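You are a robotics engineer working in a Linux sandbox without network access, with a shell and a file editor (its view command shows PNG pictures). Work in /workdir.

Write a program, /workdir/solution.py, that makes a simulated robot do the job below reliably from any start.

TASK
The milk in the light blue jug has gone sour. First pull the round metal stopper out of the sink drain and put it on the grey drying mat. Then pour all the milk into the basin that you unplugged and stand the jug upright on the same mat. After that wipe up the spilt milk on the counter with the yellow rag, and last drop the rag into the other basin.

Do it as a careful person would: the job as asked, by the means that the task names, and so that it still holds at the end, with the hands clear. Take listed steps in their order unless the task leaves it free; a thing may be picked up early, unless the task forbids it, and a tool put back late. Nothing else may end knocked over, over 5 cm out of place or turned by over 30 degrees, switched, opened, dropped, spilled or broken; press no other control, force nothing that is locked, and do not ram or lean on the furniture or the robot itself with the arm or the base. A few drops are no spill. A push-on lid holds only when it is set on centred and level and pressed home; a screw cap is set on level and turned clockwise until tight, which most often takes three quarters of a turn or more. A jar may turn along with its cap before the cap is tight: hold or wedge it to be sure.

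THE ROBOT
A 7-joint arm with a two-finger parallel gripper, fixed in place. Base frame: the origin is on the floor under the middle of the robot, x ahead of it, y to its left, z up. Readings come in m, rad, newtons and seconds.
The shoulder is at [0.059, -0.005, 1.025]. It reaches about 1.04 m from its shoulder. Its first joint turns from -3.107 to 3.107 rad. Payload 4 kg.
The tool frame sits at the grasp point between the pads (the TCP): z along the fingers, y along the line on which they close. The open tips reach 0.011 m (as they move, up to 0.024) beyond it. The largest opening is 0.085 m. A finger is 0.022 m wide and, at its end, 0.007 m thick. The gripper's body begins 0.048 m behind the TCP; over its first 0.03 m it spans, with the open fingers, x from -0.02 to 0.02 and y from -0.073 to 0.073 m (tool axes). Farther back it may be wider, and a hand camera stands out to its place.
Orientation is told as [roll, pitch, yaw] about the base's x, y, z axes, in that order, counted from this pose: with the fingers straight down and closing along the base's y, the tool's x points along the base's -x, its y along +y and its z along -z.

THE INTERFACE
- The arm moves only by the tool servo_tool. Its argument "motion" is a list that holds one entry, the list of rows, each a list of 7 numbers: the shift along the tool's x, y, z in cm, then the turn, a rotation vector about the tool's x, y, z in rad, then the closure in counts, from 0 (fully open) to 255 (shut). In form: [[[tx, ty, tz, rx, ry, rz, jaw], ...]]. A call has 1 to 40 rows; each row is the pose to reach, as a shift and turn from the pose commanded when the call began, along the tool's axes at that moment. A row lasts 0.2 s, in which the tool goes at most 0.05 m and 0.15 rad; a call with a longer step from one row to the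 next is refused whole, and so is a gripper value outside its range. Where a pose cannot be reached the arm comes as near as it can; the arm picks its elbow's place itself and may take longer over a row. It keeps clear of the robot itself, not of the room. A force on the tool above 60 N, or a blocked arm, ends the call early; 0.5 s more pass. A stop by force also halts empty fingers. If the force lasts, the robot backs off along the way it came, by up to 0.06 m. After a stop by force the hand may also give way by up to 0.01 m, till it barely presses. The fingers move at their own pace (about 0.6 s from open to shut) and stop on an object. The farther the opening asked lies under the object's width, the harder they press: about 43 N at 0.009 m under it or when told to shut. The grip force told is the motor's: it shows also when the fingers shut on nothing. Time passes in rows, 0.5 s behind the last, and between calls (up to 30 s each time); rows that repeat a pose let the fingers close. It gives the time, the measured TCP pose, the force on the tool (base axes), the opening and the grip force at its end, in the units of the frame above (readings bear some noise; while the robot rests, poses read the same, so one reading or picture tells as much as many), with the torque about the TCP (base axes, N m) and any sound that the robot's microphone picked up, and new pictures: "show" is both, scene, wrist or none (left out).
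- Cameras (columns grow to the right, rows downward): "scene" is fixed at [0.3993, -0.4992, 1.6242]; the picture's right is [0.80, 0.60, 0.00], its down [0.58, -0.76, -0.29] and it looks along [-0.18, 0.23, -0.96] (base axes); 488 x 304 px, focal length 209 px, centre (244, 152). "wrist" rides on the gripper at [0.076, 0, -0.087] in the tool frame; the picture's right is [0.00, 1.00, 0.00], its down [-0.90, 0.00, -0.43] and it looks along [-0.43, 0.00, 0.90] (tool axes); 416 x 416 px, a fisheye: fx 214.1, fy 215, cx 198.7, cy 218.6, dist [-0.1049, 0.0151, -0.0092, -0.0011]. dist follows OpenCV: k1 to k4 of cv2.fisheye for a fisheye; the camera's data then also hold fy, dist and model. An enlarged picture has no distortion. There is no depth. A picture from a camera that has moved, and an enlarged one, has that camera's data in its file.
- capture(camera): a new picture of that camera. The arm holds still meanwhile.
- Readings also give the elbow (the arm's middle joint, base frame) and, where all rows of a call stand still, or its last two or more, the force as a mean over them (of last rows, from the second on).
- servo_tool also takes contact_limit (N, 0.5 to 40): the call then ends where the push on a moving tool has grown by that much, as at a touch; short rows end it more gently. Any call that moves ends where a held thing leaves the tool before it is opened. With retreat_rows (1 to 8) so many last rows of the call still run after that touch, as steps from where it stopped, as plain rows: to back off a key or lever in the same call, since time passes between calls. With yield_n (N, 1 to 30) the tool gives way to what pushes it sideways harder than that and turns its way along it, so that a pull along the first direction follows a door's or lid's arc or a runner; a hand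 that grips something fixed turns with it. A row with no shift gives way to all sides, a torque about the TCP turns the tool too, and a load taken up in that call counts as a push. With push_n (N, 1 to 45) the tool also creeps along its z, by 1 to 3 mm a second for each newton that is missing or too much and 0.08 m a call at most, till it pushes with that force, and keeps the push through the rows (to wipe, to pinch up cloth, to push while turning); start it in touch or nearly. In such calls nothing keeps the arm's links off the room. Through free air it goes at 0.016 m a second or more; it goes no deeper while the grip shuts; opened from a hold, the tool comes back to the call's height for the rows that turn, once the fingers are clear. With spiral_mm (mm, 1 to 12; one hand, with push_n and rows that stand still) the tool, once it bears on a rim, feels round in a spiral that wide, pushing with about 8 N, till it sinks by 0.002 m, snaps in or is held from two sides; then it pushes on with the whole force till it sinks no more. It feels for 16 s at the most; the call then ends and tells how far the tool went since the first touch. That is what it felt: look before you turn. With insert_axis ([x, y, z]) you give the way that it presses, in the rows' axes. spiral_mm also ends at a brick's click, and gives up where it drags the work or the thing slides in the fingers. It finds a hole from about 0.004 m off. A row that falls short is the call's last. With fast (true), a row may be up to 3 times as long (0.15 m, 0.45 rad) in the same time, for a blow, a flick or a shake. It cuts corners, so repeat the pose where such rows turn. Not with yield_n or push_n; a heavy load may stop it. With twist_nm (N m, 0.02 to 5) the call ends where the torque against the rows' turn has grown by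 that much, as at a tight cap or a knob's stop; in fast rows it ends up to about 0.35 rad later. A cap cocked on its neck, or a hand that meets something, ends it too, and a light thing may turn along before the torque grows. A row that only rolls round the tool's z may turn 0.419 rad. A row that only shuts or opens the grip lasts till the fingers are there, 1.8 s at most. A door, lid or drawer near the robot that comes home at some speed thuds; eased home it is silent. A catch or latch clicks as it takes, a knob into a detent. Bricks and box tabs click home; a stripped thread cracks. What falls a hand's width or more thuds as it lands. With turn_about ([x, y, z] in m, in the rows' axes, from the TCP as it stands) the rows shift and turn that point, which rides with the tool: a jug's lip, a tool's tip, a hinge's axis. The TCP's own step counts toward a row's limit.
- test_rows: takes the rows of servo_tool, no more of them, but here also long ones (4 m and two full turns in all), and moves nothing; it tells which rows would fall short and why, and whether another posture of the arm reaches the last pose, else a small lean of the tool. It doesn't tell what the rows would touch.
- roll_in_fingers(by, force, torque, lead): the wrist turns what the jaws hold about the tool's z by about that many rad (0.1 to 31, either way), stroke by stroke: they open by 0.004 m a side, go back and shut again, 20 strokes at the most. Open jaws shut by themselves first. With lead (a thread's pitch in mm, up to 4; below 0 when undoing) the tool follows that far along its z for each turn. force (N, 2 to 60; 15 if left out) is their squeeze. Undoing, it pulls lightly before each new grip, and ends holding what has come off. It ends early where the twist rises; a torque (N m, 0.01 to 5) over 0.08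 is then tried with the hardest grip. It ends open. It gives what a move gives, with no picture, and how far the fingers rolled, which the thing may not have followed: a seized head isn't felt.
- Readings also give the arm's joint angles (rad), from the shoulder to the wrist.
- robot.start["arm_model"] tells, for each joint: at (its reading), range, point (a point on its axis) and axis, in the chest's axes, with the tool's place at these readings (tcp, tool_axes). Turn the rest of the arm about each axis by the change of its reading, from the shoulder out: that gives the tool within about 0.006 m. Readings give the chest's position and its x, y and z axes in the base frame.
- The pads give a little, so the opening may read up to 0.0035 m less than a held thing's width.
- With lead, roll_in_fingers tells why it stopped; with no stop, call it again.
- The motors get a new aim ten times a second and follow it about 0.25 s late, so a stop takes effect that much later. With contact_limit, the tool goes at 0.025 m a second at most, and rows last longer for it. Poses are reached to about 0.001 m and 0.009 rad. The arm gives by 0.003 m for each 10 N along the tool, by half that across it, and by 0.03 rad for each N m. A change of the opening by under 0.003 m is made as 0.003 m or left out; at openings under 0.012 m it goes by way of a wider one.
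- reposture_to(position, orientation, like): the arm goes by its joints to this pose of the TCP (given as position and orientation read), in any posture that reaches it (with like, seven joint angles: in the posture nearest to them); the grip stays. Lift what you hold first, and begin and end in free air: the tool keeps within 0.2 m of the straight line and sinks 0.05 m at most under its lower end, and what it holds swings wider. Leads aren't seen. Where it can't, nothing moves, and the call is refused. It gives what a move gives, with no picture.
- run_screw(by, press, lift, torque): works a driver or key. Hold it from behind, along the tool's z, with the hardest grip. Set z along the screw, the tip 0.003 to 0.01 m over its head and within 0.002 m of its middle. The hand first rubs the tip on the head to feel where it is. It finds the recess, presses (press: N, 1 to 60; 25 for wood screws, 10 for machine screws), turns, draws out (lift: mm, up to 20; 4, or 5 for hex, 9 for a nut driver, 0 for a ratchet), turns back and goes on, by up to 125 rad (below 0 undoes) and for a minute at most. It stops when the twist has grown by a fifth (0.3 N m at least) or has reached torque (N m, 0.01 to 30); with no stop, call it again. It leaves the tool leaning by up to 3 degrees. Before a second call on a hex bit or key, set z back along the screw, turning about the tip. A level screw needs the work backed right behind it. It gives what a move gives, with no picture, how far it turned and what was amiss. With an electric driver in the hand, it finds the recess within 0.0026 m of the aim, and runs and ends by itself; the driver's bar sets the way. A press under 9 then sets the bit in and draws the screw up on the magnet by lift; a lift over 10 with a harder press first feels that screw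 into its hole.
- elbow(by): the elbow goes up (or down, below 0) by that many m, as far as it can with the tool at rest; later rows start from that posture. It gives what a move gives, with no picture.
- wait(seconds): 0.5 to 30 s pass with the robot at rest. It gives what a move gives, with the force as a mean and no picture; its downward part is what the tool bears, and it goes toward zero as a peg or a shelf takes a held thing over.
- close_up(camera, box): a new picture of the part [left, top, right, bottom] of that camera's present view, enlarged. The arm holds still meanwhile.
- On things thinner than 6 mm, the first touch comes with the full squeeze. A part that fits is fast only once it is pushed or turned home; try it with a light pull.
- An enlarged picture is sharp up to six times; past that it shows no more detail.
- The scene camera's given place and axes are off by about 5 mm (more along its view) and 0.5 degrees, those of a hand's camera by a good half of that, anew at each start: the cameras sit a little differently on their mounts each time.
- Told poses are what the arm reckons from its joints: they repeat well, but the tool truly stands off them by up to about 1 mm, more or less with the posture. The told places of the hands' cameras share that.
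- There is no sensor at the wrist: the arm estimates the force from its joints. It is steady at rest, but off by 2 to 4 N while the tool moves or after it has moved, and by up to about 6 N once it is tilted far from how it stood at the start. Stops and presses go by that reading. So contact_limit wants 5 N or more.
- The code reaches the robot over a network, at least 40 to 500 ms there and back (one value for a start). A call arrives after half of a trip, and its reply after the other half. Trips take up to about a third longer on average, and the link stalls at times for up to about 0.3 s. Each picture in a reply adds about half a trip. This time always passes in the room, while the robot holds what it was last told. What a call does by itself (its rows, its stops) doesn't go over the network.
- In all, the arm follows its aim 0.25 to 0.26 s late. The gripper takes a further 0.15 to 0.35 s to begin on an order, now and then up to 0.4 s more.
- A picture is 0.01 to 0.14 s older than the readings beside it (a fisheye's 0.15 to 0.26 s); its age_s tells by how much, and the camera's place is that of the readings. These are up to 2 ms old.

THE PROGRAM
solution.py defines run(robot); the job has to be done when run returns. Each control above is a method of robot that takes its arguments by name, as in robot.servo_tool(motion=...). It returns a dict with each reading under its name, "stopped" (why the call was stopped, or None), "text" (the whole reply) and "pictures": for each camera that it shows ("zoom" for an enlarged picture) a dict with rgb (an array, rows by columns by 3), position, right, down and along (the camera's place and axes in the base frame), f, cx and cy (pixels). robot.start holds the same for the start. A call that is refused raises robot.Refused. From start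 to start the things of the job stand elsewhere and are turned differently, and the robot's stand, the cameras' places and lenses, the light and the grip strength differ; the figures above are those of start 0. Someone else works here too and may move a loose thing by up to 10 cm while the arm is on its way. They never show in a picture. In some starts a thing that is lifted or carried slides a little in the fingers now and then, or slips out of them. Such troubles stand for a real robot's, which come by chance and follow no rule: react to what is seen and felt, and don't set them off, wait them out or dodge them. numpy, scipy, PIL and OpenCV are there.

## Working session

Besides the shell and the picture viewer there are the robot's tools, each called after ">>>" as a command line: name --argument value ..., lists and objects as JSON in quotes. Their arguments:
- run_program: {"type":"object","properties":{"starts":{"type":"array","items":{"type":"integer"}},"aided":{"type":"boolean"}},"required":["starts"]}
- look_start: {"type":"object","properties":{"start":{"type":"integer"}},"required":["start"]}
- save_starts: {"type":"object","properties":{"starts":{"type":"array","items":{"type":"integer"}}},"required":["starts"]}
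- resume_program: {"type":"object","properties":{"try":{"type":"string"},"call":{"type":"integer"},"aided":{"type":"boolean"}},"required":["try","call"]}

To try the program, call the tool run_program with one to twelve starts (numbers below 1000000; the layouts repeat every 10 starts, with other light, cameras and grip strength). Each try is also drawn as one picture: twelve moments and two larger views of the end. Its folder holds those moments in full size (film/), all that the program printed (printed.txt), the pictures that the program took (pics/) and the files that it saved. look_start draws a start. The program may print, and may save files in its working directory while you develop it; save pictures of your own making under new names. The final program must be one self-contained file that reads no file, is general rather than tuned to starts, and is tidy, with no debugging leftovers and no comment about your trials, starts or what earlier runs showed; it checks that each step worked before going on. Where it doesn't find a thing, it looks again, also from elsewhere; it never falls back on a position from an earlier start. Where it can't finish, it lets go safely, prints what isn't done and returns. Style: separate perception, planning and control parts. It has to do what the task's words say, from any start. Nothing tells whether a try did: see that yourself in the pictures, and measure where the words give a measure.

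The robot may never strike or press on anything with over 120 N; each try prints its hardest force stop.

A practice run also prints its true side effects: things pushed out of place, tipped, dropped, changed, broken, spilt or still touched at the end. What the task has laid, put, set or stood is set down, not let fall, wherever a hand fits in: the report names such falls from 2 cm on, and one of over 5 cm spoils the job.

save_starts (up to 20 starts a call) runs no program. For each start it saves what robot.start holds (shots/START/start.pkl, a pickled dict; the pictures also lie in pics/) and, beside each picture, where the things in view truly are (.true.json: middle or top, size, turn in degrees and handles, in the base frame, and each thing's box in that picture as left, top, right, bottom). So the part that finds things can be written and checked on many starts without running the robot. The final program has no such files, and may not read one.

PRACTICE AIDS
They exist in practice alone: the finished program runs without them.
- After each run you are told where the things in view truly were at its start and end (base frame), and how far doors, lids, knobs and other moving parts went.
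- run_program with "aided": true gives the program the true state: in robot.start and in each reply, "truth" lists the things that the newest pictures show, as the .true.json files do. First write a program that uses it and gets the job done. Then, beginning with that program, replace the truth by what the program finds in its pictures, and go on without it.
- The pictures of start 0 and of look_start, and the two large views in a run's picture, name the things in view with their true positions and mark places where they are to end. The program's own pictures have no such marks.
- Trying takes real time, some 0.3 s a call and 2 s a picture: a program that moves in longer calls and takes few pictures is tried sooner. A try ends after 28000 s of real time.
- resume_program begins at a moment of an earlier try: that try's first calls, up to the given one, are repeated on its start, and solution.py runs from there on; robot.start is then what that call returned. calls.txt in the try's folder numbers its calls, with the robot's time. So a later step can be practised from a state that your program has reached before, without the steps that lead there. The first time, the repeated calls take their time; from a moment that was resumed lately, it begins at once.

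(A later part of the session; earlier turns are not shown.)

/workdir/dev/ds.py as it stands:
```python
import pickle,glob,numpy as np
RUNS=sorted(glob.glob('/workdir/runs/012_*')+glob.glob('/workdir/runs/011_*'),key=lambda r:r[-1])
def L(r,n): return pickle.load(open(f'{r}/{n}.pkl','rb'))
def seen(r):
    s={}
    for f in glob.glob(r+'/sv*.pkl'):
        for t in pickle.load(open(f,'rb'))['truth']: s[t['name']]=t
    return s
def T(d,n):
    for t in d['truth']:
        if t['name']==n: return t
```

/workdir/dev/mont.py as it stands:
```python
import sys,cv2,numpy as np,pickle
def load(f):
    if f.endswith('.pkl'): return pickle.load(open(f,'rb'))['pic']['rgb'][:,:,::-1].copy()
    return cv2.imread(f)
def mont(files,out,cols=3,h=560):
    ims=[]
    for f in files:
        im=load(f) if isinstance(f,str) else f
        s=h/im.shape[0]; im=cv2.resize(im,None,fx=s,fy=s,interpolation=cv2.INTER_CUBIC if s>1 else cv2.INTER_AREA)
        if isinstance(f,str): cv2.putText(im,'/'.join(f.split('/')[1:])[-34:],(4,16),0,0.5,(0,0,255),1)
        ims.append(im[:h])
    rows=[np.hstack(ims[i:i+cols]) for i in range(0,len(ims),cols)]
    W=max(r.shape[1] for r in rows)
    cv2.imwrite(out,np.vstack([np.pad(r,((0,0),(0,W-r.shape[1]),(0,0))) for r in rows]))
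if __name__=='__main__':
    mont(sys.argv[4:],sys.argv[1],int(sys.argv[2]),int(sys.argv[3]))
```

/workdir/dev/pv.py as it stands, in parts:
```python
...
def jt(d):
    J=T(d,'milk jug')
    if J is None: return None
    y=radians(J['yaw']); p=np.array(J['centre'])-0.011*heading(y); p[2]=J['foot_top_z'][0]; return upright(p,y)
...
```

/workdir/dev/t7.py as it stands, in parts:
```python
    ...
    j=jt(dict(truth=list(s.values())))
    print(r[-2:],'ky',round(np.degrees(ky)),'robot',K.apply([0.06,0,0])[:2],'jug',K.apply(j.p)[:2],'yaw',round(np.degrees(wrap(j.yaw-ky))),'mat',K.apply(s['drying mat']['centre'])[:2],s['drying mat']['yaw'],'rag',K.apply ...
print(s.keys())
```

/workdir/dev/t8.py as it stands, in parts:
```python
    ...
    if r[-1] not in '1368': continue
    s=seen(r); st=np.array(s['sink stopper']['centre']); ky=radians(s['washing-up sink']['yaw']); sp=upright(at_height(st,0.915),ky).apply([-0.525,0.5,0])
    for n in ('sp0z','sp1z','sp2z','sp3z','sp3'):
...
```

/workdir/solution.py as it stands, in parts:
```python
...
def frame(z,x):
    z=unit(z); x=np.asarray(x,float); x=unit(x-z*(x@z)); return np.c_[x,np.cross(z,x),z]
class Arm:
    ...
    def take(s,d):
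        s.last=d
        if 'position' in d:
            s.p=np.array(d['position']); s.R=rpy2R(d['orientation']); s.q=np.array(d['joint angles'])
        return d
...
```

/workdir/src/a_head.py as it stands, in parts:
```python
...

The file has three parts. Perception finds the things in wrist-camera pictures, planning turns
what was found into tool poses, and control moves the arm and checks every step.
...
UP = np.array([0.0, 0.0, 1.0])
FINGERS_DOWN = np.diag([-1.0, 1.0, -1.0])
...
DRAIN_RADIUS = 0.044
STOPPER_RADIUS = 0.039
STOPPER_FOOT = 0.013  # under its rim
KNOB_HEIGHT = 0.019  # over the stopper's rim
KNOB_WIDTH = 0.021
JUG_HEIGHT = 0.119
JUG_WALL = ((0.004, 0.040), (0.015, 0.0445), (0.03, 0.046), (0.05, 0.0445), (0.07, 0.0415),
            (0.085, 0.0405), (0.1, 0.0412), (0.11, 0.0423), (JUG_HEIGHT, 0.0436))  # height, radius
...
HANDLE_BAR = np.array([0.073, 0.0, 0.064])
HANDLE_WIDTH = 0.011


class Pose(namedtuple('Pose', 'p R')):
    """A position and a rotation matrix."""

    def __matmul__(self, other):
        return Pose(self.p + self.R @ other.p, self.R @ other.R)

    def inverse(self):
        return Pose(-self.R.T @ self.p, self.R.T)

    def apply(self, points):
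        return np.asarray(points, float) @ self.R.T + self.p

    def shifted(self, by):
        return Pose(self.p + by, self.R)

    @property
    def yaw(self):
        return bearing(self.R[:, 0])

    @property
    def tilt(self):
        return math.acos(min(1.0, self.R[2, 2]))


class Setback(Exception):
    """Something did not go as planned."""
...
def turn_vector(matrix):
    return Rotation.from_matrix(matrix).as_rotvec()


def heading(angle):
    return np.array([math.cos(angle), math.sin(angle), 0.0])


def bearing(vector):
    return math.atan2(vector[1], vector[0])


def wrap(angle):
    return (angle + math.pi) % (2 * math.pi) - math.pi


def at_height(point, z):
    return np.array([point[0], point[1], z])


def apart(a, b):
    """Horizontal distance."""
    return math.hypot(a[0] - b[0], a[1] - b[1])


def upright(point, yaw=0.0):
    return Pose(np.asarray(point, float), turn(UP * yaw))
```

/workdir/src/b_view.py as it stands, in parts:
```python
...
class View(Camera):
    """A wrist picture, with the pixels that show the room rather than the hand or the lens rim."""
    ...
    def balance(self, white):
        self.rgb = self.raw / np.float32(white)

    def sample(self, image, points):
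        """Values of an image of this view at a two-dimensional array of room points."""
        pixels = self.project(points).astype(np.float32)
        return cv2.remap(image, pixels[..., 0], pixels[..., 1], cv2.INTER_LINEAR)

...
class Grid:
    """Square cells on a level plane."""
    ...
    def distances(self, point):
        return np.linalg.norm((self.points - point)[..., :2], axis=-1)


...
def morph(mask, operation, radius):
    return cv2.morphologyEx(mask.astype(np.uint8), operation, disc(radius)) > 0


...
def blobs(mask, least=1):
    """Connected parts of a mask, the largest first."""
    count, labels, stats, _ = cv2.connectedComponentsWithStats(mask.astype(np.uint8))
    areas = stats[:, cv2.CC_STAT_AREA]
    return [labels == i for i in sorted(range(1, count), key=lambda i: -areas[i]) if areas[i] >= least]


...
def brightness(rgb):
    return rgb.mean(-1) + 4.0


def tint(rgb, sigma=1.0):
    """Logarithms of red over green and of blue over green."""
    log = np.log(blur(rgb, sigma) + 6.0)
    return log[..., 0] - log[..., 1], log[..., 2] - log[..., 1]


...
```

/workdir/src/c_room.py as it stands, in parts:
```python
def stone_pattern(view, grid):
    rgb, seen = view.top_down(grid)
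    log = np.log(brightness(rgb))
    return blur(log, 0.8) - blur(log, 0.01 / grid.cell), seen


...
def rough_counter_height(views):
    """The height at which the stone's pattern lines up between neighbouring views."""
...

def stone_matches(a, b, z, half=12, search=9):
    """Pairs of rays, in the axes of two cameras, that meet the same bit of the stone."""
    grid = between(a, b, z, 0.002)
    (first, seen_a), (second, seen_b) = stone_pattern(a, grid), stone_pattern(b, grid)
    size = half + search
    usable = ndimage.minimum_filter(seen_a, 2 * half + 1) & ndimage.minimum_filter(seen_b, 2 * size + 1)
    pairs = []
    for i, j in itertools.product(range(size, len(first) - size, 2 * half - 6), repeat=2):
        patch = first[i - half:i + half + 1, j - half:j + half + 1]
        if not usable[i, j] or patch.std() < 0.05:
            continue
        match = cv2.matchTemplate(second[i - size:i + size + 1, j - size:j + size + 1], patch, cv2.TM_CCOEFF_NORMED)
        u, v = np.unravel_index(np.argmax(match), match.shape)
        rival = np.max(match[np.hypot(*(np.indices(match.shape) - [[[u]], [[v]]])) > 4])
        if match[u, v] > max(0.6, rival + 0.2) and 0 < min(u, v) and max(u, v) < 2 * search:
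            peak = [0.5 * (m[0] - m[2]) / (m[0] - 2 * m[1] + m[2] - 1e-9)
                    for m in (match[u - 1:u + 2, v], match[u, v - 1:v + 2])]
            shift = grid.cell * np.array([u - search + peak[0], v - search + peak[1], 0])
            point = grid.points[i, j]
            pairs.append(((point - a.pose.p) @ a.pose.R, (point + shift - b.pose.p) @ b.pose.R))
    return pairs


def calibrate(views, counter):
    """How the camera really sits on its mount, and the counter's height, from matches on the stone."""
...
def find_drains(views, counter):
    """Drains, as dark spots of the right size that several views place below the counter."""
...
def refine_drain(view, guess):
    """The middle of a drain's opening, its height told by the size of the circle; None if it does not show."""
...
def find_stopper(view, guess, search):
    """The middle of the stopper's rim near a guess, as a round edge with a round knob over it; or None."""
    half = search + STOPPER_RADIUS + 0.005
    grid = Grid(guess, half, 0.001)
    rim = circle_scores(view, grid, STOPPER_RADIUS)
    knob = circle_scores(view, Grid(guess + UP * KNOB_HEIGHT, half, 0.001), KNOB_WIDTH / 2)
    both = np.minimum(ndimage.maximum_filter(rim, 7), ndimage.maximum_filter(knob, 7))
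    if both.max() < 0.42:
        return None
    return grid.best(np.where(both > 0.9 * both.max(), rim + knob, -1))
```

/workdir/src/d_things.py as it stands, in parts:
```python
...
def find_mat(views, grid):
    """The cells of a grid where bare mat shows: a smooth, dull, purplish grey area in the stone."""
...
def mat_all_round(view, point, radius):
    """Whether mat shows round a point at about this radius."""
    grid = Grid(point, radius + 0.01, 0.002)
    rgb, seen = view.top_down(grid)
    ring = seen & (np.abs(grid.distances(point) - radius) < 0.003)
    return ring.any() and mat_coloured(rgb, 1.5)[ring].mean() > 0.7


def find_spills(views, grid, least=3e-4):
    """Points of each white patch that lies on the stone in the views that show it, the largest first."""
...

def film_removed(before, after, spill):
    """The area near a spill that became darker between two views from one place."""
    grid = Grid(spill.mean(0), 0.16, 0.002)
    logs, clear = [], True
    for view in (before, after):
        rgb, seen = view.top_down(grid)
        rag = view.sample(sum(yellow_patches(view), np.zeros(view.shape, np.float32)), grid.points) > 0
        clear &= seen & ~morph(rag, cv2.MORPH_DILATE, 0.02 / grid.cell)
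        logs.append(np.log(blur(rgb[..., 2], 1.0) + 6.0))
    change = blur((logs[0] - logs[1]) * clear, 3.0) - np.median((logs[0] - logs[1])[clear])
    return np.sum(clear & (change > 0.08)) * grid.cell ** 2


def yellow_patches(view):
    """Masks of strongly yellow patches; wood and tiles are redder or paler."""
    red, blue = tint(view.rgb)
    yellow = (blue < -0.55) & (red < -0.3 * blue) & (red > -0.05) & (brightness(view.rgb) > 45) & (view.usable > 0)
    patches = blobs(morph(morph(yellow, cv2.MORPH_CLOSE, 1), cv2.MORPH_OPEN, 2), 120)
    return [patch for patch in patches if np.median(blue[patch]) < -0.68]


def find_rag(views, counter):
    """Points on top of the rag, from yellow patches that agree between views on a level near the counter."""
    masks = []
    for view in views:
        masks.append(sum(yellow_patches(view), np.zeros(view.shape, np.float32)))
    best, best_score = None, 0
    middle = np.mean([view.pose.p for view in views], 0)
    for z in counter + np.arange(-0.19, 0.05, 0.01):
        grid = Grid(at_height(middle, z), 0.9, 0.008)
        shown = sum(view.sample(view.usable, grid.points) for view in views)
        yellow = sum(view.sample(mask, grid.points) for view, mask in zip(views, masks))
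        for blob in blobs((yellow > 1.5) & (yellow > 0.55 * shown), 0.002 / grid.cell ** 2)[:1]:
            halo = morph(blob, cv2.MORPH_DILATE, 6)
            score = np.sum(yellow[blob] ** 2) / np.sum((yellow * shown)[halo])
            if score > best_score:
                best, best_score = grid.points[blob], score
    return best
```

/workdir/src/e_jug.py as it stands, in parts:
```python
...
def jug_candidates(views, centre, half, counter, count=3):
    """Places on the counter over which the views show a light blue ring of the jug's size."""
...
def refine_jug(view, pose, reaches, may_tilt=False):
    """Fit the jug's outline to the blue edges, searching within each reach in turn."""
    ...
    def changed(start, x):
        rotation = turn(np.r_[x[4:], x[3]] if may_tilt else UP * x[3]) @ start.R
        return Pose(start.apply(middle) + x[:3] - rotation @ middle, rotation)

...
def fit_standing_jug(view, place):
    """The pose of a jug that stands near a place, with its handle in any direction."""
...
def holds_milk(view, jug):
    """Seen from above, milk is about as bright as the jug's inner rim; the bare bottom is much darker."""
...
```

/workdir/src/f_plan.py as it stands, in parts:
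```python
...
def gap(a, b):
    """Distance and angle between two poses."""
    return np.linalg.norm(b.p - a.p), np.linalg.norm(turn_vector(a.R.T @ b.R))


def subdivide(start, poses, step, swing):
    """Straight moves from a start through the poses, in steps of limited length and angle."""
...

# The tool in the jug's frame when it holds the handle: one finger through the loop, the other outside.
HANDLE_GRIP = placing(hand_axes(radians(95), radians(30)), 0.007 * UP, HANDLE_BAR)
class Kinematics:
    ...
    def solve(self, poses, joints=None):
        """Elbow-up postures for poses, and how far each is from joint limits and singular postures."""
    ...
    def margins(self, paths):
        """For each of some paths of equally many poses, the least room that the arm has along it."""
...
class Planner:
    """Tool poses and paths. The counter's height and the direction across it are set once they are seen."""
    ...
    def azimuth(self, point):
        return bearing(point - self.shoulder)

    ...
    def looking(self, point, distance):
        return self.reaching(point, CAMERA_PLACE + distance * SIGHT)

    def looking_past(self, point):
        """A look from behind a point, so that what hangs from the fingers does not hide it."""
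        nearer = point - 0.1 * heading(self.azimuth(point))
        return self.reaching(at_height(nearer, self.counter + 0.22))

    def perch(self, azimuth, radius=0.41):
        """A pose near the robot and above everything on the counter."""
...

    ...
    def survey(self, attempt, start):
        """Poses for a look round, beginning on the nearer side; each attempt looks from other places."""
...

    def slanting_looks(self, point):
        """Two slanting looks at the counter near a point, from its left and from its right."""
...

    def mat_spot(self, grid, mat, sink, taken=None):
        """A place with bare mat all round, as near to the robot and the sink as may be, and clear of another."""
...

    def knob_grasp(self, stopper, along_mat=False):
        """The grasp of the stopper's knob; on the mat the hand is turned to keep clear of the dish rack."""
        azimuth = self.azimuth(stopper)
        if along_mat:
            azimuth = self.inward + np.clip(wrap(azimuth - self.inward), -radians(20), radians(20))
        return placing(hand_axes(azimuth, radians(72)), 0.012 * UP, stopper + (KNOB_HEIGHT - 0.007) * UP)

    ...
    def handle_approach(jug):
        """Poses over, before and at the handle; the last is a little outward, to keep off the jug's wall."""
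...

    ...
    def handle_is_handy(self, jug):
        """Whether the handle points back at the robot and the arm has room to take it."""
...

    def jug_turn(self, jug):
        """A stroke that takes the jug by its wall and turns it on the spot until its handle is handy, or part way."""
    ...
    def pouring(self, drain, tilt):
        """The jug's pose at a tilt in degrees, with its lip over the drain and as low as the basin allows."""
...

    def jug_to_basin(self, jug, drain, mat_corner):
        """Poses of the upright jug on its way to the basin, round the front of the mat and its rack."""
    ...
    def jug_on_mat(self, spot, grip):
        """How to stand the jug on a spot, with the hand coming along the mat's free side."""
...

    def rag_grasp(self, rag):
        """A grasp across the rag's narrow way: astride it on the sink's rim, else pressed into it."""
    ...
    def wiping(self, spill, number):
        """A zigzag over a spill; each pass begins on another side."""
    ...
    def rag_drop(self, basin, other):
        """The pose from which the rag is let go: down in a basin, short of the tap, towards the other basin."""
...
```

```bash
cd /workdir/src; python - <<'E'
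s=open('a_head.py').read()
s=s.replace("STOPPER_FOOT = 0.013  # under its rim\nKNOB_HEIGHT = 0.019  # over the stopper's rim\n","STOPPER_HEIGHT = 0.032\n")
s=s.replace("STOPPER_RADIUS = 0.039","STOPPER_RADIUS = 0.0385")
s=s.replace("HANDLE_WIDTH = 0.011\n","HANDLE_WIDTH = 0.011\nMAT_THICKNESS = 0.004\n")
open('a_head.py','w').write(s)
s=open('c_room.py').read()
s=s.replace("guess + UP * KNOB_HEIGHT","guess + UP * STOPPER_HEIGHT / 2").replace("The middle of the stopper's rim near a guess","The stopper's middle near a guess")
open('c_room.py','w').write(s)
s=open('f_plan.py').read()
s=s.replace("stopper + (KNOB_HEIGHT - 0.007) * UP","stopper + 0.012 * UP")
s=s.replace('''# The tool in the jug's frame''','''def way_back(here, trail):
    """The poses of a trail in reverse, from the one nearest to here, with its loops left out."""
    way = []
    while trail:
        costs = np.array([gap(here, pose) for pose in trail]) @ [1.0, 0.2]
        index = np.argmax(costs <= max(costs.min(), 0.01))
        here, trail = trail[index], trail[:index]
        way.append(here)
    return way


# The tool in the jug's frame''')
open('f_plan.py','w').write(s)
E
cat > g_arm.py <<'E'
# --------------------------------------------------------------------------------------------------
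# Control
# --------------------------------------------------------------------------------------------------

OPEN, ROUND_KNOB, ROUND_WALL, ROUND_HANDLE, SHUT = 0, 110, 150, 180, 255  # closures of the fingers
BRISK, STEADY, GENTLE = (0.04, 0.12), (0.02, 0.06), (0.005, 0.03)  # longest step and turn of a row


class Arm:
    """Moves the tool and the fingers, and keeps the latest readings."""

    def __init__(self, robot):
        self.robot = robot
        self.jaw = OPEN
        self.trail = []  # the poses gone through since the fingers last opened or shut
        self.read(robot.start)

    def read(self, reply):
        axes = Rotation.from_euler('xyz', reply['orientation']).as_matrix() @ FINGERS_DOWN
        self.pose = Pose(np.array(reply['position'], float), axes)
        self.joints, self.width = np.array(reply['joint angles']), reply['width']
        return reply

    @property
    def holding(self):
        return self.jaw == SHUT and self.width > 0.0015

    def follow(self, poses, pace, **options):
        """Go through the poses; returns why the arm did not get to the last one, or None."""
        while poses:
            poses = subdivide(self.pose, poses, *pace)
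            batch, poses = poses[:40], poses[40:]
            steps = [self.pose.inverse() @ pose for pose in batch]
            rows = [np.r_[100 * step.p, turn_vector(step.R)].tolist() + [self.jaw] for step in steps]
            self.trail += batch
            stopped = self.read(self.robot.servo_tool(motion=[rows], **options))['stopped']
            distance, angle = gap(self.pose, batch[-1])
            if stopped or distance > 0.02 or angle > 0.12:
                return stopped or 'the arm fell short of a pose'
        return None

    def move(self, poses, pace=BRISK, **options):
        trouble = self.follow(poses, pace, **options)
        if trouble:
            raise Setback(trouble)

    def feel(self, pose, force=8):
        """Go slowly to a pose; returns whether something was touched on the way."""
        return self.follow([pose], GENTLE, contact_limit=force) is not None

    def rise(self, by, pace=BRISK):
        self.move([self.pose.shifted(by * UP)], pace)

    def grip(self, jaw, rows=1, **options):
        self.jaw = jaw
        self.read(self.robot.servo_tool(motion=[[[0, 0, 0, 0, 0, 0, jaw]] * rows], **options))
        self.trail = [self.pose]

    def wait(self, seconds):
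        self.read(self.robot.wait(seconds=seconds))

    def picture(self):
        """A wrist picture, taken once the hand has come to rest."""
        self.wait(0.5)
        return self.robot.capture(camera='wrist')['pictures']['wrist']

    def reposture(self, pose, joints):
        angles = Rotation.from_matrix(pose.R @ FINGERS_DOWN.T).as_euler('xyz')
        self.read(self.robot.reposture_to(position=pose.p.tolist(), orientation=angles.tolist(), like=joints.tolist()))


E
cat > h_job.py <<'E'
class Job:
    """The steps of the job. Each looks first, acts, checks the result and raises Setback if that is amiss."""

    def __init__(self, robot):
        self.arm, self.plan = Arm(robot), Planner(robot.start)
        self.mount, self.white = upright(np.zeros(3)), np.ones(3)  # corrections of the wrist camera
        self.surveys = 0
        self.drain = self.other_drain = self.mat_grid = self.mat = None
        self.stopper = self.rag = self.spills = None
        self.jug_places, self.spill_places = [], []
        self.release = OPEN  # the closure that lets go of what is being handled

    # Getting about and looking

    def take_posture(self, pose):
        """Bring the arm into its usual posture at a pose in free air, if it is far from that."""
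        joints = self.plan.kinematics.solve([pose])[0][0]
        if np.abs(joints - self.arm.joints).max() > 0.35:
            self.arm.reposture(pose, joints)

    def travel(self, goal):
        """Go from free air to a pose: directly if it is near, else by way of the perches."""
        def at_least(pose, z):
            return Pose(at_height(pose.p, max(pose.p[2], z)), pose.R)

        here = self.arm.pose
        if apart(here.p, goal.p) < 0.16:
            self.arm.move([at_least(here, goal.p[2]), at_least(goal, here.p[2]), goal])
        else:
            clear = self.plan.perch(0).p[2] - 0.11
            swing = self.plan.swing(here.p, goal.p)
            self.arm.move([at_least(here, clear)] + swing)
            self.take_posture(swing[-1])
            self.arm.move([at_least(goal, clear), goal])

    def look(self):
        view = View(self.arm.picture(), self.arm.pose, self.arm.width, self.white)
        view.pose = view.pose @ self.mount
        return view

    def look_from(self, pose):
        self.travel(pose)
        return self.look()

    def look_down(self, point, distance):
        """A view of a point from above; for a point down in a basin the hand stays over the rim."""
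        return self.look_from(self.plan.looking(point, max(distance, self.plan.counter + 0.17 - point[2])))

    def look_twice(self, point):
        side = 0.07 * heading(self.plan.azimuth(point) + math.pi / 2)
        return [self.look_down(point + sign * side, 0.28) for sign in (-1, 1)]

    def look_round(self):
        poses = self.plan.survey(self.surveys, self.arm.pose.p)
        self.surveys += 1
        views = [self.look_from(poses[0])]
        for pose in poses[1:]:
            self.arm.move([pose])
            views.append(self.look())
        return views

    def counter_grid(self, cell):
        return Grid(at_height(self.plan.shoulder, self.plan.counter), 0.95, cell)

    def find_things(self):
        """Look round, calibrate the camera on the stone, and note where everything is."""
        plan = self.plan
        self.take_posture(plan.perch(plan.azimuth(self.arm.pose.p)))
        self.mount = upright(np.zeros(3))
        views = self.look_round()
        counter = rough_counter_height(views)
        slanting = [self.look_from(pose) for pose in plan.slanting_looks(stoniest_place(views, counter))]
        self.mount, plan.counter = calibrate(views + slanting, counter)
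        for view in views:
            view.pose = view.pose @ self.mount
        drains = sorted(find_drains(views, plan.counter), key=lambda drain: -drain.shine)
        if len(drains) < 2:
            raise Setback('the two drains were not found')
        self.drain, self.other_drain, self.white = drains[0].point, drains[1].point, drains[0].white
        self.stopper = self.drain
        across = np.cross(self.drain - self.other_drain, UP)
        plan.inward = bearing(across * np.dot(across, self.drain - plan.shoulder))
        for view in views:
            view.balance(self.white)
        self.mat_grid = self.counter_grid(0.004)
        self.mat = find_mat(views, self.mat_grid)
        if self.mat is None:
            raise Setback('the mat was not found')
        self.note_loose_things(views)

    def note_loose_things(self, views):
        plan = self.plan
        self.jug_places = jug_candidates(views, plan.shoulder, 0.85, plan.counter)
        self.spill_places = [spill.mean(0) for spill in find_spills(views, self.counter_grid(0.003))]
        rag = find_rag(views, plan.counter)
        self.rag = None if rag is None else rag.mean(0)

    def not_found(self, name):
        """Look round anew for the next attempt, and give up this one."""
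        self.note_loose_things(self.look_round())
        return Setback(f'{name} was not found')

    # The stopper

    def unplug(self):
        if not self.stopper_is_on_mat():
            self.take_stopper()
            self.put_stopper_on_mat()
            if not self.stopper_is_on_mat():
                raise Setback('the stopper is not on the mat')

    def stopper_spot(self):
        spot = self.plan.mat_spot(self.mat_grid, self.mat, self.drain)
        return spot + (MAT_THICKNESS + STOPPER_HEIGHT / 2) * UP

    def stopper_is_on_mat(self):
        """Find the stopper: where it last was, or else anywhere from the drain to the mat."""
        spot = self.stopper_spot()
        for place in (self.stopper, self.drain, at_height((self.drain + spot) / 2, spot[2]), spot):
            view = self.look_down(place, 0.28)
            for z in (place[2], self.drain[2], spot[2]):
                found = find_stopper(view, at_height(place, z), 0.2)
                if found is not None:
                    self.stopper = found
                    return z > self.plan.counter and mat_all_round(view, at_height(found, self.plan.counter), 0.05)
        raise Setback('the stopper was not found')

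    def take_stopper(self):
        arm = self.arm
        arm.jaw = self.release = ROUND_KNOB
        view = self.look_from(self.plan.knob_grasp(self.stopper).shifted(0.09 * UP))
        drain = refine_drain(view, self.drain) if apart(self.stopper, self.drain) < 0.03 else None
        if drain is not None:
            self.drain = self.stopper = drain
        stopper = find_stopper(view, self.stopper, 0.03)
        if stopper is None:
            raise Setback('the stopper is no longer under the hand')
        grasp = self.plan.knob_grasp(stopper)
        arm.move([grasp.shifted(0.03 * UP)])
        if arm.feel(grasp):
            arm.rise(0.004, GENTLE)
        arm.grip(SHUT)
        arm.rise(0.03, GENTLE)
        if abs(arm.width - KNOB_WIDTH) > 0.008:
            raise Setback('the fingers missed the stopper\'s knob')

    def put_stopper_on_mat(self):
        arm, spot = self.arm, self.stopper_spot()
        down = self.plan.knob_grasp(spot, along_mat=True)
        over = down.shifted(0.06 * UP)
        arm.move([Pose(at_height(arm.pose.p, over.p[2]), arm.pose.R), over, down.shifted(0.025 * UP)])
        self.stopper = spot
        if arm.feel(down.shifted(-0.012 * UP), 6) and arm.pose.p[2] > down.p[2] + 0.006:
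            arm.feel(down.shifted(-0.012 * UP), 8)
        arm.grip(ROUND_KNOB)
        arm.rise(0.1)

    # The jug

    def empty_jug(self):
        jug, full = self.locate_jug()
        if full or not self.stands_on_mat(jug):
            for _ in range(5):
                if self.plan.handle_is_handy(jug) or self.stands_on_mat(jug):
                    break
                self.turn_jug(jug)
                jug, _ = self.locate_jug()
            grip = self.take_jug(jug)
            grip = self.pour(grip)
            self.put_jug_on_mat(grip)
            jug, full = self.locate_jug()
            if full or not self.stands_on_mat(jug):
                raise Setback('there is still milk in the jug' if full else 'the jug does not stand on the mat')

    def stands_on_mat(self, jug):
        return self.mat[self.mat_grid.distances(jug.p) < JUG_WALL[0][1]].mean() > 0.85

    def locate_jug(self):
        """The pose of the standing jug, and whether there is milk in it."""
        for place in self.jug_places:
            view = self.look_down(place + 0.1 * UP, 0.21)
            for candidate in jug_candidates([view], place, 0.16, place[2], count=2):
                fit = fit_standing_jug(view, candidate)
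                if fit.quality > 0.5:
                    self.jug_places = [at_height(fit.pose.p, place[2])]
                    return upright(self.jug_places[0], fit.pose.yaw), holds_milk(view, fit.pose)
        raise self.not_found('the jug')

    def recheck_jug(self, jug):
        """The jug's pose as seen from where the hand is now, provided that it has hardly changed."""
        fit = refine_jug(self.look(), jug, (0.008, 0.004, 0.003))
        if fit.quality < 0.4 or apart(fit.pose.p, jug.p) > 0.012 or abs(wrap(fit.pose.yaw - jug.yaw)) > 0.2:
            raise Setback('the jug is not where it was')
        return upright(at_height(fit.pose.p, jug.p[2]), fit.pose.yaw)

    def turn_jug(self, jug):
        arm = self.arm
        over, *stroke = self.plan.jug_turn(jug)
        arm.jaw = self.release = ROUND_WALL
        self.travel(over)
        shift = self.recheck_jug(jug).p - jug.p
        stroke = [pose.shifted(shift) for pose in stroke]
        arm.move([stroke[0].shifted(0.045 * UP)])
        if arm.feel(stroke[0]) and arm.feel(stroke[0]):
            raise Setback('the fingers met the jug\'s rim')
        arm.grip(SHUT)
        arm.move(stroke[1:], STEADY)
        arm.grip(ROUND_WALL)
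        arm.rise(0.07, STEADY)

    def take_jug(self, jug):
        """Lift the jug by its handle; returns the tool's pose in the jug's frame."""
        arm = self.arm
        arm.jaw = self.release = ROUND_HANDLE
        self.travel(self.plan.handle_approach(jug)[0])
        jug = self.recheck_jug(jug)
        arm.move(self.plan.handle_approach(jug)[1:2], STEADY)
        jug = self.recheck_jug(jug)
        _, before, at = self.plan.handle_approach(jug)
        arm.move([before], STEADY)
        if arm.feel(at) and arm.feel(at):
            raise Setback('the fingers did not get round the handle')
        arm.move([jug @ HANDLE_GRIP], GENTLE)
        arm.grip(SHUT)
        grip = jug.inverse() @ arm.pose
        arm.rise(0.015, GENTLE)
        return self.check_grip(grip)

    def check_grip(self, grip):
        """The tool's pose in the frame of the held jug, corrected if that has slid in the fingers."""
        view = self.look()
        if abs(self.arm.width - HANDLE_WIDTH) > 0.006:
            raise Setback('the fingers do not hold the handle')
        fit = refine_jug(view, self.arm.pose @ grip.inverse(), (0.012, 0.006, 0.003), may_tilt=True)
        seen = fit.pose.inverse() @ self.arm.pose
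        distance, angle = gap(grip, seen)
        if fit.quality < 0.45 or (distance < 0.005 and angle < radians(4)):
            return grip
        if gap(HANDLE_GRIP, seen)[1] > radians(25):
            raise Setback('the jug has swung in the fingers')
        return seen

    def pour(self, grip):
        """Carry the jug to the unplugged basin, empty it and bring it upright again."""
        def tilting(first, last, step):
            return [plan.pouring(self.drain, tilt) @ grip for tilt in np.arange(first, last + step / 2, step)]

        arm, plan = self.arm, self.plan
        way = plan.jug_to_basin(arm.pose @ grip.inverse(), self.drain, self.stopper_spot())
        arm.move([jug @ grip for jug in way], STEADY)
        grip = self.check_grip(grip)
        arm.move(tilting(0, 39, 3) + tilting(40, 115, 1.5))
        arm.wait(4)
        arm.move(tilting(115, 0, -5))
        return self.check_grip(grip)

    def put_jug_on_mat(self, grip):
        arm, plan = self.arm, self.plan
        spot = plan.mat_spot(self.mat_grid, self.mat, self.drain, taken=self.stopper) + MAT_THICKNESS * UP
        jug = plan.jug_on_mat(spot, grip)
        arm.move([(jug @ grip).shifted(0.055 * UP)], STEADY)
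        self.jug_places = [spot]
        down = jug @ self.check_grip(grip)
        arm.move([down.shifted(0.015 * UP)], STEADY)
        if arm.feel(down.shifted(-0.003 * UP), 6) and arm.pose.p[2] > down.p[2] + 0.005:
            arm.feel(down.shifted(-0.003 * UP), 8)
        arm.grip(ROUND_HANDLE)
        over, before, at = plan.handle_approach(jug)
        arm.move([at], GENTLE)
        arm.move([before, over], STEADY)

    # The rag

    def wipe(self):
        if self.spills is None:
            self.spills = self.locate_spills()
        if not self.arm.holding:
            self.take_rag()
        while self.spills:
            self.wipe_up(self.spills[0])
            del self.spills[0]

    def locate_spills(self):
        for place in self.spill_places:
            if self.mat_grid.distances(place)[self.mat].min() > 0.1:
                spills = find_spills(self.look_twice(place), Grid(place, 0.25, 0.002))
                if spills:
                    return spills
        raise self.not_found('the spilt milk')

    def take_rag(self):
        arm, plan = self.arm, self.plan
        arm.jaw = self.release = OPEN
        rag = None if self.rag is None else find_rag(self.look_twice(self.rag), plan.counter)
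        if rag is None:
            raise self.not_found('the rag')
        self.rag = rag.mean(0)
        grasp = plan.rag_grasp(rag)
        view = self.look_from(Pose(at_height(grasp.p, plan.counter + 0.12), grasp.R))
        if not shows_rag(view, self.rag):
            raise Setback('the rag is not where it was')
        arm.move([grasp.shifted(0.05 * UP)])
        if arm.feel(grasp, 10):
            arm.grip(SHUT, rows=8, push_n=8)
        else:
            arm.grip(SHUT)
        arm.rise(0.035, GENTLE)
        arm.rise(plan.counter + 0.19 - arm.pose.p[2], STEADY)
        if not arm.holding:
            raise Setback('the fingers missed the rag')

    def wipe_up(self, spill):
        """Wipe over a spill again and again, until none shows and a further pass makes no difference."""
        arm, plan = self.arm, self.plan
        middle = spill.mean(0)
        watch = plan.looking_past(middle)
        before = self.look_from(watch)
        self.rag = middle
        for number in range(6):
            path = plan.wiping(spill, number)
            first = Pose(middle, path[0].R) if number == 0 else path[0]
            arm.move([first.shifted(0.17 * UP), first.shifted(0.055 * UP)])
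            arm.feel(first.shifted(0.015 * UP), 6)
            if number == 0:
                arm.wait(2)
            arm.move([Pose(at_height(pose.p, arm.pose.p[2]), pose.R) for pose in path], STEADY, push_n=5)
            after = self.look_from(watch)
            if not arm.holding:
                raise Setback('the rag slipped from the fingers')
            left = find_spills([after], Grid(middle, 0.15, 0.002), least=1e-4)
            if number and not left and film_removed(before, after, spill) < 2e-4:
                return
            spill, before = np.concatenate([spill] + left), after
        raise Setback('milk still shows on the counter')

    def drop_rag(self):
        arm = self.arm
        if not arm.holding and not self.rag_is_in_basin():
            self.take_rag()
        if arm.holding:
            drop = self.plan.rag_drop(self.other_drain, self.drain)
            self.travel(drop.shifted(0.22 * UP))
            arm.move([drop], STEADY)
            arm.grip(ROUND_KNOB)
            self.rag = at_height(drop.p, self.other_drain[2])
            arm.rise(0.2, STEADY)
            if not self.rag_is_in_basin():
                raise Setback('the rag is not in the other basin')

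    def rag_is_in_basin(self):
        floor = at_height(self.plan.rag_drop(self.other_drain, self.drain).p, self.other_drain[2])
        rag = find_rag(self.look_twice(floor), self.plan.counter)
        if rag is None:
            return False
        self.rag = rag.mean(0)
        return self.rag[2] < self.plan.counter - 0.09 and apart(self.rag, self.other_drain) < 0.19

    # Setbacks

    def attempt(self, step, times):
        """Try a step until it passes its checks, getting clear after each setback."""
        for _ in range(times):
            try:
                step()
                return True
            except (Setback, self.arm.robot.Refused) as trouble:
                print(f'Setback: {trouble}')
                self.get_clear(keep_rag=True)
        return False

    def get_clear(self, keep_rag=False):
        """Set down what is held where it was taken, and withdraw the hand into free air."""
        arm = self.arm
        if not (keep_rag and arm.holding and self.release == OPEN):
            if arm.holding:
                *way, source = way_back(arm.pose, arm.trail)
                if arm.follow(way[:-2], STEADY) is None:
                    arm.feel(source)
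            arm.grip(self.release)
        back = arm.pose.shifted(-0.06 * arm.pose.R[:, 2])
        height = self.plan.perch(0).p[2] - 0.11
        if arm.pose.p[2] < height:
            arm.follow([back, Pose(at_height(back.p, max(back.p[2], height)), back.R)], STEADY)

    def park(self):
        self.arm.follow([self.plan.perch(self.plan.azimuth(self.arm.pose.p))], BRISK)


def run(robot):
    job = Job(robot)
    steps = ((job.find_things, 3, 'find the sink and the mat'),
             (job.unplug, 5, 'put the stopper on the mat'),
             (job.empty_jug, 7, 'pour the milk away and stand the jug on the mat'),
             (job.wipe, 5, 'wipe up the spilt milk'),
             (job.drop_rag, 4, 'drop the rag into the other basin'))
    for index, (step, times, _) in enumerate(steps):
        if not job.attempt(step, times):
            job.get_clear()
            print('Not done: ' + '; '.join(name for *_, name in steps[index:]) + '.')
            break
    else:
        print('All steps are done.')
    job.park()
E
python - <<'E'
s=open('/workdir/src/c_room.py').read()
s=s.replace('''def stone_matches(''','''def stoniest_place(views, counter):
    """The place under that view which has the most patterned stone near it."""
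    def amount(view):
        pattern, seen = stone_pattern(view, Grid(at_height(view.pose.p, counter), 0.2, 0.004))
        return np.median(np.abs(pattern[seen]))

    return at_height(max(views, key=amount).pose.p, counter)


def stone_matches(''')
open('/workdir/src/c_room.py','w').write(s)
s=open('/workdir/src/d_things.py').read()
i=s.index('def film_removed'); j=s.index('def yellow_patches'); k=s.index('def find_rag')
film=s[i:j]
yellow='''def yellow_mask(view):
    """One in strongly yellow patches, else zero; wood and tiles are redder or paler."""
    red, blue = tint(view.rgb)
    yellow = (blue < -0.55) & (red < -0.3 * blue) & (red > -0.05) & (brightness(view.rgb) > 45) & (view.usable > 0)
    patches = blobs(morph(morph(yellow, cv2.MORPH_CLOSE, 1), cv2.MORPH_OPEN, 2), 120)
    return sum((patch for patch in patches if np.median(blue[patch]) < -0.68), np.zeros(view.shape, np.float32))


'''
film=film.replace("sum(yellow_patches(view), np.zeros(view.shape, np.float32))","yellow_mask(view)")
s=s[:i]+yellow+film+s[k:]
s=s.replace('''    masks = []
    for view in views:
        masks.append(sum(yellow_patches(view), np.zeros(view.shape, np.float32)))
''','''    masks = [yellow_mask(view) for view in views]
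''')
s+='''def shows_rag(view, point):
    """Whether a view shows the rag at a point."""
    return view.sample(yellow_mask(view), Grid(point, 0.012, 0.003).points).mean() > 0.7


'''
open('/workdir/src/d_things.py','w').write(s)
E
cat > /workdir/dev/trace.py <<'E'


# ---- development trace ----
import pickle as _pk, builtins as _bi, time as _time
_log = open('log.txt', 'w')
np.set_printoptions(precision=4, suppress=True, linewidth=220)
def _p(*a): _bi.print(*a, file=_log, flush=True)
def print(*a): _p('>>>', *a); _bi.print(*a)
_state = dict(n=0, truth=None, last=None)
_read = Arm.read
def _rd(self, reply):
    _state['last'] = reply
    return _read(self, reply)
Arm.read = _rd
def _picture(self):
    self.wait(0.5)
    d = self.robot.capture(camera='wrist'); _state['truth'] = d.get('truth')
    return d['pictures']['wrist']
Arm.picture = _picture
def _tr(name):
    for t in _state['truth'] or []:
        if t['name'] == name: return t
def _look(self):
    pic = self.arm.picture()
    view = View(pic, self.arm.pose, self.arm.width, self.white); view.pose = view.pose @ self.mount
    _state['n'] += 1
    _pk.dump(dict(pic=pic, p=self.arm.pose.p, R=self.arm.pose.R, w=self.arm.width, white=self.white, mount=tuple(self.mount), truth=_state['truth'], stage=list(_stack)), open('v%03d.pkl' % _state['n'], 'wb'))
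    _p('   look', _state['n'])
    return view
Job.look = _look
_stack = []
def _wrapm(cls, name, post=None):
    f = getattr(cls, name)
    def g(self, *a, **k):
        _stack.append(name); _p('#', name, 't', _state['last']['clock'])
        try: r = f(self, *a, **k)
        finally: _stack.pop()
        if post: post(self, r, *a)
        return r
    setattr(cls, name, g)
def _ft(self, r):
    _p('  mount', self.mount.p, turn_vector(self.mount.R), 'counter %.4f' % self.plan.counter, 'white', self.white, 'drains', self.drain, self.other_drain, 'inward %.1f' % np.degrees(self.plan.inward), 'spot', self.stopper_spot())
_wrapm(Job, 'find_things', _ft)
_wrapm(Job, 'note_loose_things', lambda s, r, v: _p('  jugs', s.jug_places, 'spills', s.spill_places, 'rag', s.rag))
_wrapm(Job, 'stopper_is_on_mat', lambda s, r: _p('  stopper', r, s.stopper, 'true', (_tr('sink stopper') or {}).get('centre')))
for _n in 'take_stopper put_stopper_on_mat turn_jug take_jug pour put_jug_on_mat take_rag wipe_up drop_rag get_clear locate_spills'.split(): _wrapm(Job, _n)
_wrapm(Job, 'locate_jug', lambda s, r: _p('  full', r[1]))
_wrapm(Job, 'rag_is_in_basin', lambda s, r: _p('  rag', r, s.rag))
def _wrapf(name, post):
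    f = globals()[name]
    def g(*a, **k):
        r = f(*a, **k); post(r, *a, **k); return r
    globals()[name] = g
def _jug(r, view, pose, reaches=None, may_tilt=False):
    if reaches is not None and reaches[0] not in (0.008,) and not may_tilt: return
    t = _tr('milk jug'); extra = ''
    if t:
        y = radians(t['yaw']); p = np.array(t['centre']) - 0.011 * heading(y); p[2] = t['foot_top_z'][0]
        extra = 'err %s yaw %.1f truetilt %s' % (np.round(upright(np.zeros(3), y).inverse().apply(r.pose.p - p) * 1000, 1), np.degrees(wrap(r.pose.yaw - y)), t['tilt'])
    _p('  jugfit', r.pose.p, 'yaw %.1f tilt %.1f q %.2f' % (np.degrees(r.pose.yaw), np.degrees(r.pose.tilt), r.quality), extra)
_wrapf('refine_jug', _jug); _wrapf('fit_standing_jug', _jug)
_wrapf('refine_drain', lambda r, *a: _p('  drain', r, 'true', (_tr('sink stopper') or {}).get('centre')))
_wrapf('find_stopper', lambda r, *a: _p('  find_stopper', r))
_wrapf('find_rag', lambda r, *a: _p('  find_rag', None if r is None else (r.mean(0), len(r)), 'true', (_tr('yellow rag') or {}).get('centre')))
_wrapf('find_spills', lambda r, v, g, **k: _p('  find_spills', [(x.mean(0).round(3), round(len(x) * g.cell ** 2 * 1e4, 1)) for x in r]))
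_wrapf('film_removed', lambda r, *a: _p('  film %.1f' % (r * 1e4)))
_follow = Arm.follow
def _fl(self, poses, pace, **k):
    r = _follow(self, poses, pace, **k); d = _state['last']
    _p('    mv', k or '', d['position'], 'F', d['force'], 'w', d['width'], 'q', np.round(self.joints, 2).tolist(), (r or '')[:70])
    return r
Arm.follow = _fl
_grip = Arm.grip
def _gr(self, jaw, *a, **k):
    _grip(self, jaw, *a, **k); d = _state['last']; _p('    grip', jaw, k or '', d['position'], 'F', d['force'], 'w', d['width'], 'g', d['grasp_force'], d['stopped'] or '')
Arm.grip = _gr
_rp = Arm.reposture
def _rpo(self, pose, joints):
    q = self.joints; _rp(self, pose, joints); _p('    REPOSTURE', q.round(2), '->', self.joints.round(2))
Arm.reposture = _rpo
E
cat > /workdir/dev/build.sh <<'E'
#!/bin/bash
cd /workdir; cat src/[a-z]_*.py > solution.py
for f in "$@"; do cat dev/$f.py >> solution.py; done
python -c "import ast,sys; ast.parse(open('/workdir/solution.py').read())" && wc -l solution.py
E
chmod +x /workdir/dev/build.sh; /workdir/dev/build.sh trace; python -m pyflakes /workdir/solution.py 2>&1 | head
```

```text
1452 solution.py
python3.13: No module named pyflakes
```

```bash
cd /workdir/dev; cat > k2.py <<'E'
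from pv import *
st0=pickle.load(open('/workdir/shots/0/start.pkl','rb'))
P=Planner(st0); P.counter=0.915; K=P.kinematics
print(P.shoulder, K.solve([P.perch(a) for a in (-1.5,0,1.5)]))
for r in RUNS:
    s=seen(r); st=np.array(s['sink stopper']['centre']); ky=radians(s['washing-up sink']['yaw']); P.inward=ky; room=upright(at_height(st,0),ky)
    j=jt(dict(truth=list(s.values()))); corner=np.array(s['drying mat']['centre'])+room.R@[-0.235,-0.225,0]; spot=at_height(corner+room.R@[0.075,0.075,0],0.935); js=at_height(corner+room.R@[0.22,0.075,0],0.919)
    t=time.time(); out=[]
    for yaw in np.radians(np.arange(0,360,30)):
        jj=upright(j.p,yaw); n=0
        try:
            while not P.handle_is_handy(jj) and n<5:
                S=P.jug_turn(jj); jj=upright(j.p,jj.yaw+wrap(bearing(S[-1].p-j.p)-bearing(S[1].p-j.p))); n+=1
        except Setback: n=-1
        out.append(n)
    m=lambda path:round(float(K.margins([path])[0]),2)
    way=subdivide(jj@HANDLE_GRIP,[x@HANDLE_GRIP for x in P.jug_to_basin(jj,st,spot)],0.05,0.15)
    pour=[P.pouring(st,t)@HANDLE_GRIP for t in range(0,116,5)]
    jm=P.jug_on_mat(js,HANDLE_GRIP); tom=subdivide(pour[0],[(jm@HANDLE_GRIP).shifted(0.055*UP)],0.05,0.15)
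    rag=room.apply([[x,y,0.915] for x in (-0.16,-0.03) for y in (-0.22,-0.17)]); sp=room.apply([[x,y,0.915] for x in (-0.57,-0.48) for y in (0.45,0.55)])
    print(r[-2:],out,'%.1fs'%(time.time()-t),'knob',m([P.knob_grasp(st).shifted(0.09*UP),P.knob_grasp(st)]),m([P.knob_grasp(spot,True)]),'carry',m(way),'pour',m(pour),'tomat',m(tom),round(np.degrees(wrap(jm.yaw-ky))),
      'looks',[m([x]) for x in (P.looking(st,0.34),P.looking(spot,0.28),P.looking(j.p+0.1*UP,0.21),P.looking(js+0.1*UP,0.21),P.looking(sp.mean(0),0.28),P.looking_past(sp.mean(0)),P.looking(rag.mean(0),0.28),*P.slanting_looks(j.p))],
      'rag',m([P.rag_grasp(rag)]),'wipe',m(P.wiping(sp,0)),m([P.wiping(sp,0)[0].shifted(0.17*UP)]),'drop',m([P.rag_drop(room.apply([0,-0.395,0.74]),st).shifted(0.22*UP)]))
E
python k2.py
```

```text
[ 0.06  -0.     1.025] (array([[-1.066,  0.197,  0.6  ,  1.11 , -0.128,  1.771,  0.12 ],
       [-0.004,  0.188,  0.   ,  1.094, -0.   ,  1.763,  0.004],
       [ 1.078,  0.233, -0.6  ,  1.078,  0.149,  1.771, -0.122]]), array([0.247, 0.238, 0.271]))
20 [1, 2, 2, 2, 2, 1, 1, 0, 1, 1, 1, 1] 2.6s knob 0.41 0.37 carry 0.3 pour 0.4 tomat 0.37 -100 looks [0.33, 0.21, 0.21, 0.24, 0.22, 0.13, 0.23, 0.27, 0.33] rag 0.7 wipe 0.29 0.11 drop 0.21
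21 [1, 1, 1, 2, 2, 2, 1, 1, 1, 1, 0, 1] 2.5s knob 0.27 0.72 carry 0.37 pour 0.07 tomat 0.53 -90 looks [0.32, 0.26, 0.25, 0.56, 0.29, 0.28, 0.21, 0.17, 0.35] rag 0.41 wipe 0.7 0.56 drop 0.39
22 [1, 2, 2, 2, 2, 1, 1, 0, 1, 1, 1, 1] 2.3s knob 0.48 0.58 carry 0.42 pour 0.41 tomat 0.49 -90 looks [0.36, 0.22, 0.21, 0.46, 0.22, 0.22, 0.24, 0.28, 0.32] rag 0.72 wipe 0.29 0.11 drop 0.22
23 [1, 1, 1, 2, 2, 2, 1, 1, 1, 0, 1, 1] 2.0s knob 0.48 0.74 carry 0.39 pour 0.22 tomat 0.62 -90 looks [0.39, 0.3, 0.27, 0.63, 0.26, 0.24, 0.23, 0.18, 0.34] rag 0.67 wipe 0.49 0.32 drop 0.47
t4 [1, 2, 2, 2, 2, 1, 1, 1, 0, 1, 1, 1] 2.1s knob 0.36 0.58 carry 0.43 pour 0.34 tomat 0.38 -90 looks [0.32, 0.22, 0.22, 0.49, 0.22, 0.22, 0.22, 0.27, 0.33] rag 0.57 wipe 0.36 0.17 drop 0.58
25 [1, -1, 2, 2, 2, 2, -1, 1, 1, 1, 0, 1] 3.1s knob 0.35 0.41 carry 0.36 pour 0.06 tomat 0.56 -90 looks [0.34, 0.53, 0.53, 0.19, 0.53, 0.55, 0.21, 0.16, 0.35] rag 0.4 wipe 0.21 0.4 drop 0.29
26 [1, 2, 2, 2, 2, 1, 1, 1, 1, 1, 1, 1] 2.1s knob 0.3 0.37 carry 0.31 pour 0.33 tomat 0.37 -100 looks [0.3, 0.21, 0.22, 0.25, 0.22, 0.22, 0.22, 0.25, 0.33] rag 0.55 wipe 0.32 0.13 drop 0.54
27 [1, 1, 1, 2, 2, 2, 1, 1, 1, 0, 1, 1] 1.9s knob 0.25 0.46 carry 0.37 pour 0.16 tomat 0.46 -100 looks [0.31, 0.22, 0.24, 0.3, 0.25, 0.25, 0.22, 0.17, 0.35] rag 0.58 wipe 0.34 0.14 drop 0.54
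t8 [1, 1, 2, 2, 2, 2, 1, 1, 1, 0, 1, 1] 2.2s knob 0.27 0.76 carry 0.34 pour 0.07 tomat 0.54 -90 looks [0.32, 0.29, 0.37, 0.56, 0.29, 0.28, 0.21, 0.17, 0.35] rag 0.41 wipe 0.7 0.56 drop 0.39
29 [1, 1, 1, 2, 2, 2, 1, 1, 1, 0, 1, 1] 2.0s knob 0.17 0.29 carry 0.25 pour 0.15 tomat 0.32 -100 looks [0.3, 0.22, 0.24, 0.22, 0.26, 0.13, 0.21, 0.18, 0.35] rag 0.56 wipe 0.35 0.14 drop 0.49
```

>>> run_program --starts '[20,21]' --aided true

```text
start 20: the program crashed; ended at 62 s after 31 calls; force stops 0; side effects: none; picture: runs/014_start20/film.png
truly, at the start (base frame, m): sink stopper middle [0.38, -0.493, 0.742], turned -45.0 degrees; drying mat middle [0.763, -0.092, 0.917], turned -46.0 degrees; milk jug middle [0.502, 0.153, 0.975], turned 9.0 degrees; washing-up sink middle [0.38, -0.493, 0.811], turned -45.0 degrees; yellow rag middle [0.176, -0.566, 0.915], its own corners [[0.098, -0.528, 0.884], [0.207, -0.639, 0.881], [0.253, -0.602, 0.896], [0.145, -0.49, 0.894]], 47% lying open; disposer sink middle [0.101, -0.772, 0.824], turned -45.0 degrees
truly, at the end (base frame, m): sink stopper middle [0.38, -0.493, 0.742], turned -45.0 degrees; drying mat middle [0.763, -0.092, 0.917], turned -46.0 degrees; milk jug middle [0.502, 0.153, 0.975], turned 9.0 degrees; washing-up sink middle [0.38, -0.493, 0.811], turned -45.0 degrees; yellow rag middle [0.176, -0.566, 0.915], its own corners [[0.098, -0.528, 0.884], [0.207, -0.639, 0.881], [0.253, -0.602, 0.896], [0.145, -0.49, 0.894]], 47% lying open; disposer sink middle [0.101, -0.772, 0.824], turned -45.0 degrees; glass candle middle [0.594, 0.368, 0.993], turned -45.0 degrees; bamboo cutlery holder middle [0.831, 0.226, 0.99], turned -45.0 degrees
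truly, parts that move: faucet lever turns from 0 (shut) to 28 (open) degrees: -0 at the start, -0 to -0 on the way, -0 at the end; faucet spout turns from -45 (shut) to 45 (open) degrees: 33 at the start, 33 to 33 on the way, 33 at the end; range front right burner dial turns from 0 (shut) to 240 (open) degrees: 0 at the start, 0 to 0 on the way, 0 at the end; range back right burner dial turns from 0 (shut) to 240 (open) degrees: 0 at the start, 0 to 0 on the way, 0 at the end
Traceback (most recent call last):
  File "solution.py", line 1366, in run
    if not job.attempt(step, times):
           ~~~~~~~~~~~^^^^^^^^^^^^^
  File "solution.py", line 1333, in attempt
    step()
    ~~~~^^
  File "solution.py", line 1408, in g
    try: r = f(self, *a, **k)
             ~^^^^^^^^^^^^^^^
  File "solution.py", line 1055, in find_things
    self.mat = find_mat(views, self.mat_grid)
               ~~~~~~~~^^^^^^^^^^^^^^^^^^^^^^
  File "solution.py", line 432, in find_mat
    shown, passed = surface_votes(views, grid, is_mat)
                    ^^^^^^^^^^^^^
NameError: name 'surface_votes' is not defined

start 21: the program ran to its end; ended at 104 s after 64 calls; force stops 0; side effects: none; picture: runs/014_start21/film.png
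truly, at the start (base frame, m): sink stopper middle [0.617, 0.12, 0.742], turned 0.0 degrees; drying mat middle [0.646, 0.615, 0.917], turned -1.0 degrees; milk jug middle [0.239, 0.554, 0.975], turned 0.0 degrees; washing-up sink middle [0.617, 0.12, 0.811], turned 0.0 degrees; yellow rag middle [0.524, -0.076, 0.915], its own corners [[0.443, -0.104, 0.884], [0.598, -0.106, 0.881], [0.604, -0.047, 0.896], [0.448, -0.044, 0.894]], 47% lying open; disposer sink middle [0.617, -0.275, 0.824], turned 0.0 degrees; loofah scrubber middle [0.64, -0.074, 0.938]
truly, at the end (base frame, m): sink stopper middle [0.617, 0.12, 0.742], turned 0.0 degrees; drying mat middle [0.646, 0.615, 0.917], turned -1.0 degrees; milk jug middle [0.239, 0.554, 0.975], turned 0.0 degrees; washing-up sink middle [0.617, 0.12, 0.811], turned 0.0 degrees; yellow rag middle [0.524, -0.076, 0.915], its own corners [[0.443, -0.104, 0.884], [0.598, -0.106, 0.881], [0.604, -0.047, 0.896], [0.448, -0.044, 0.894]], 47% lying open; disposer sink middle [0.617, -0.275, 0.824], turned 0.0 degrees
truly, parts that move: faucet lever turns from 0 (shut) to 28 (open) degrees: -0 at the start, -0 to -0 on the way, -0 at the end; faucet spout turns from -45 (shut) to 45 (open) degrees: 33 at the start, 33 to 33 on the way, 33 at the end; faucet mixer turns from -40 (shut) to 40 (open) degrees: 30 at the start, 30 to 30 on the way, 30 at the end; hand soap pump slides from 0 (shut) to 13 (open) mm: -0 at the start, -0 to -0 on the way, -0 at the end
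Setback: the arm fell short of a pose
Setback: it found no way there; nothing moved
Setback: it found no way there; nothing moved
Not done: find the sink and the mat; put the stopper on the mat; pour the milk away and stand the jug on the mat; wipe up the spilt milk; drop the rag into the other basin.
```

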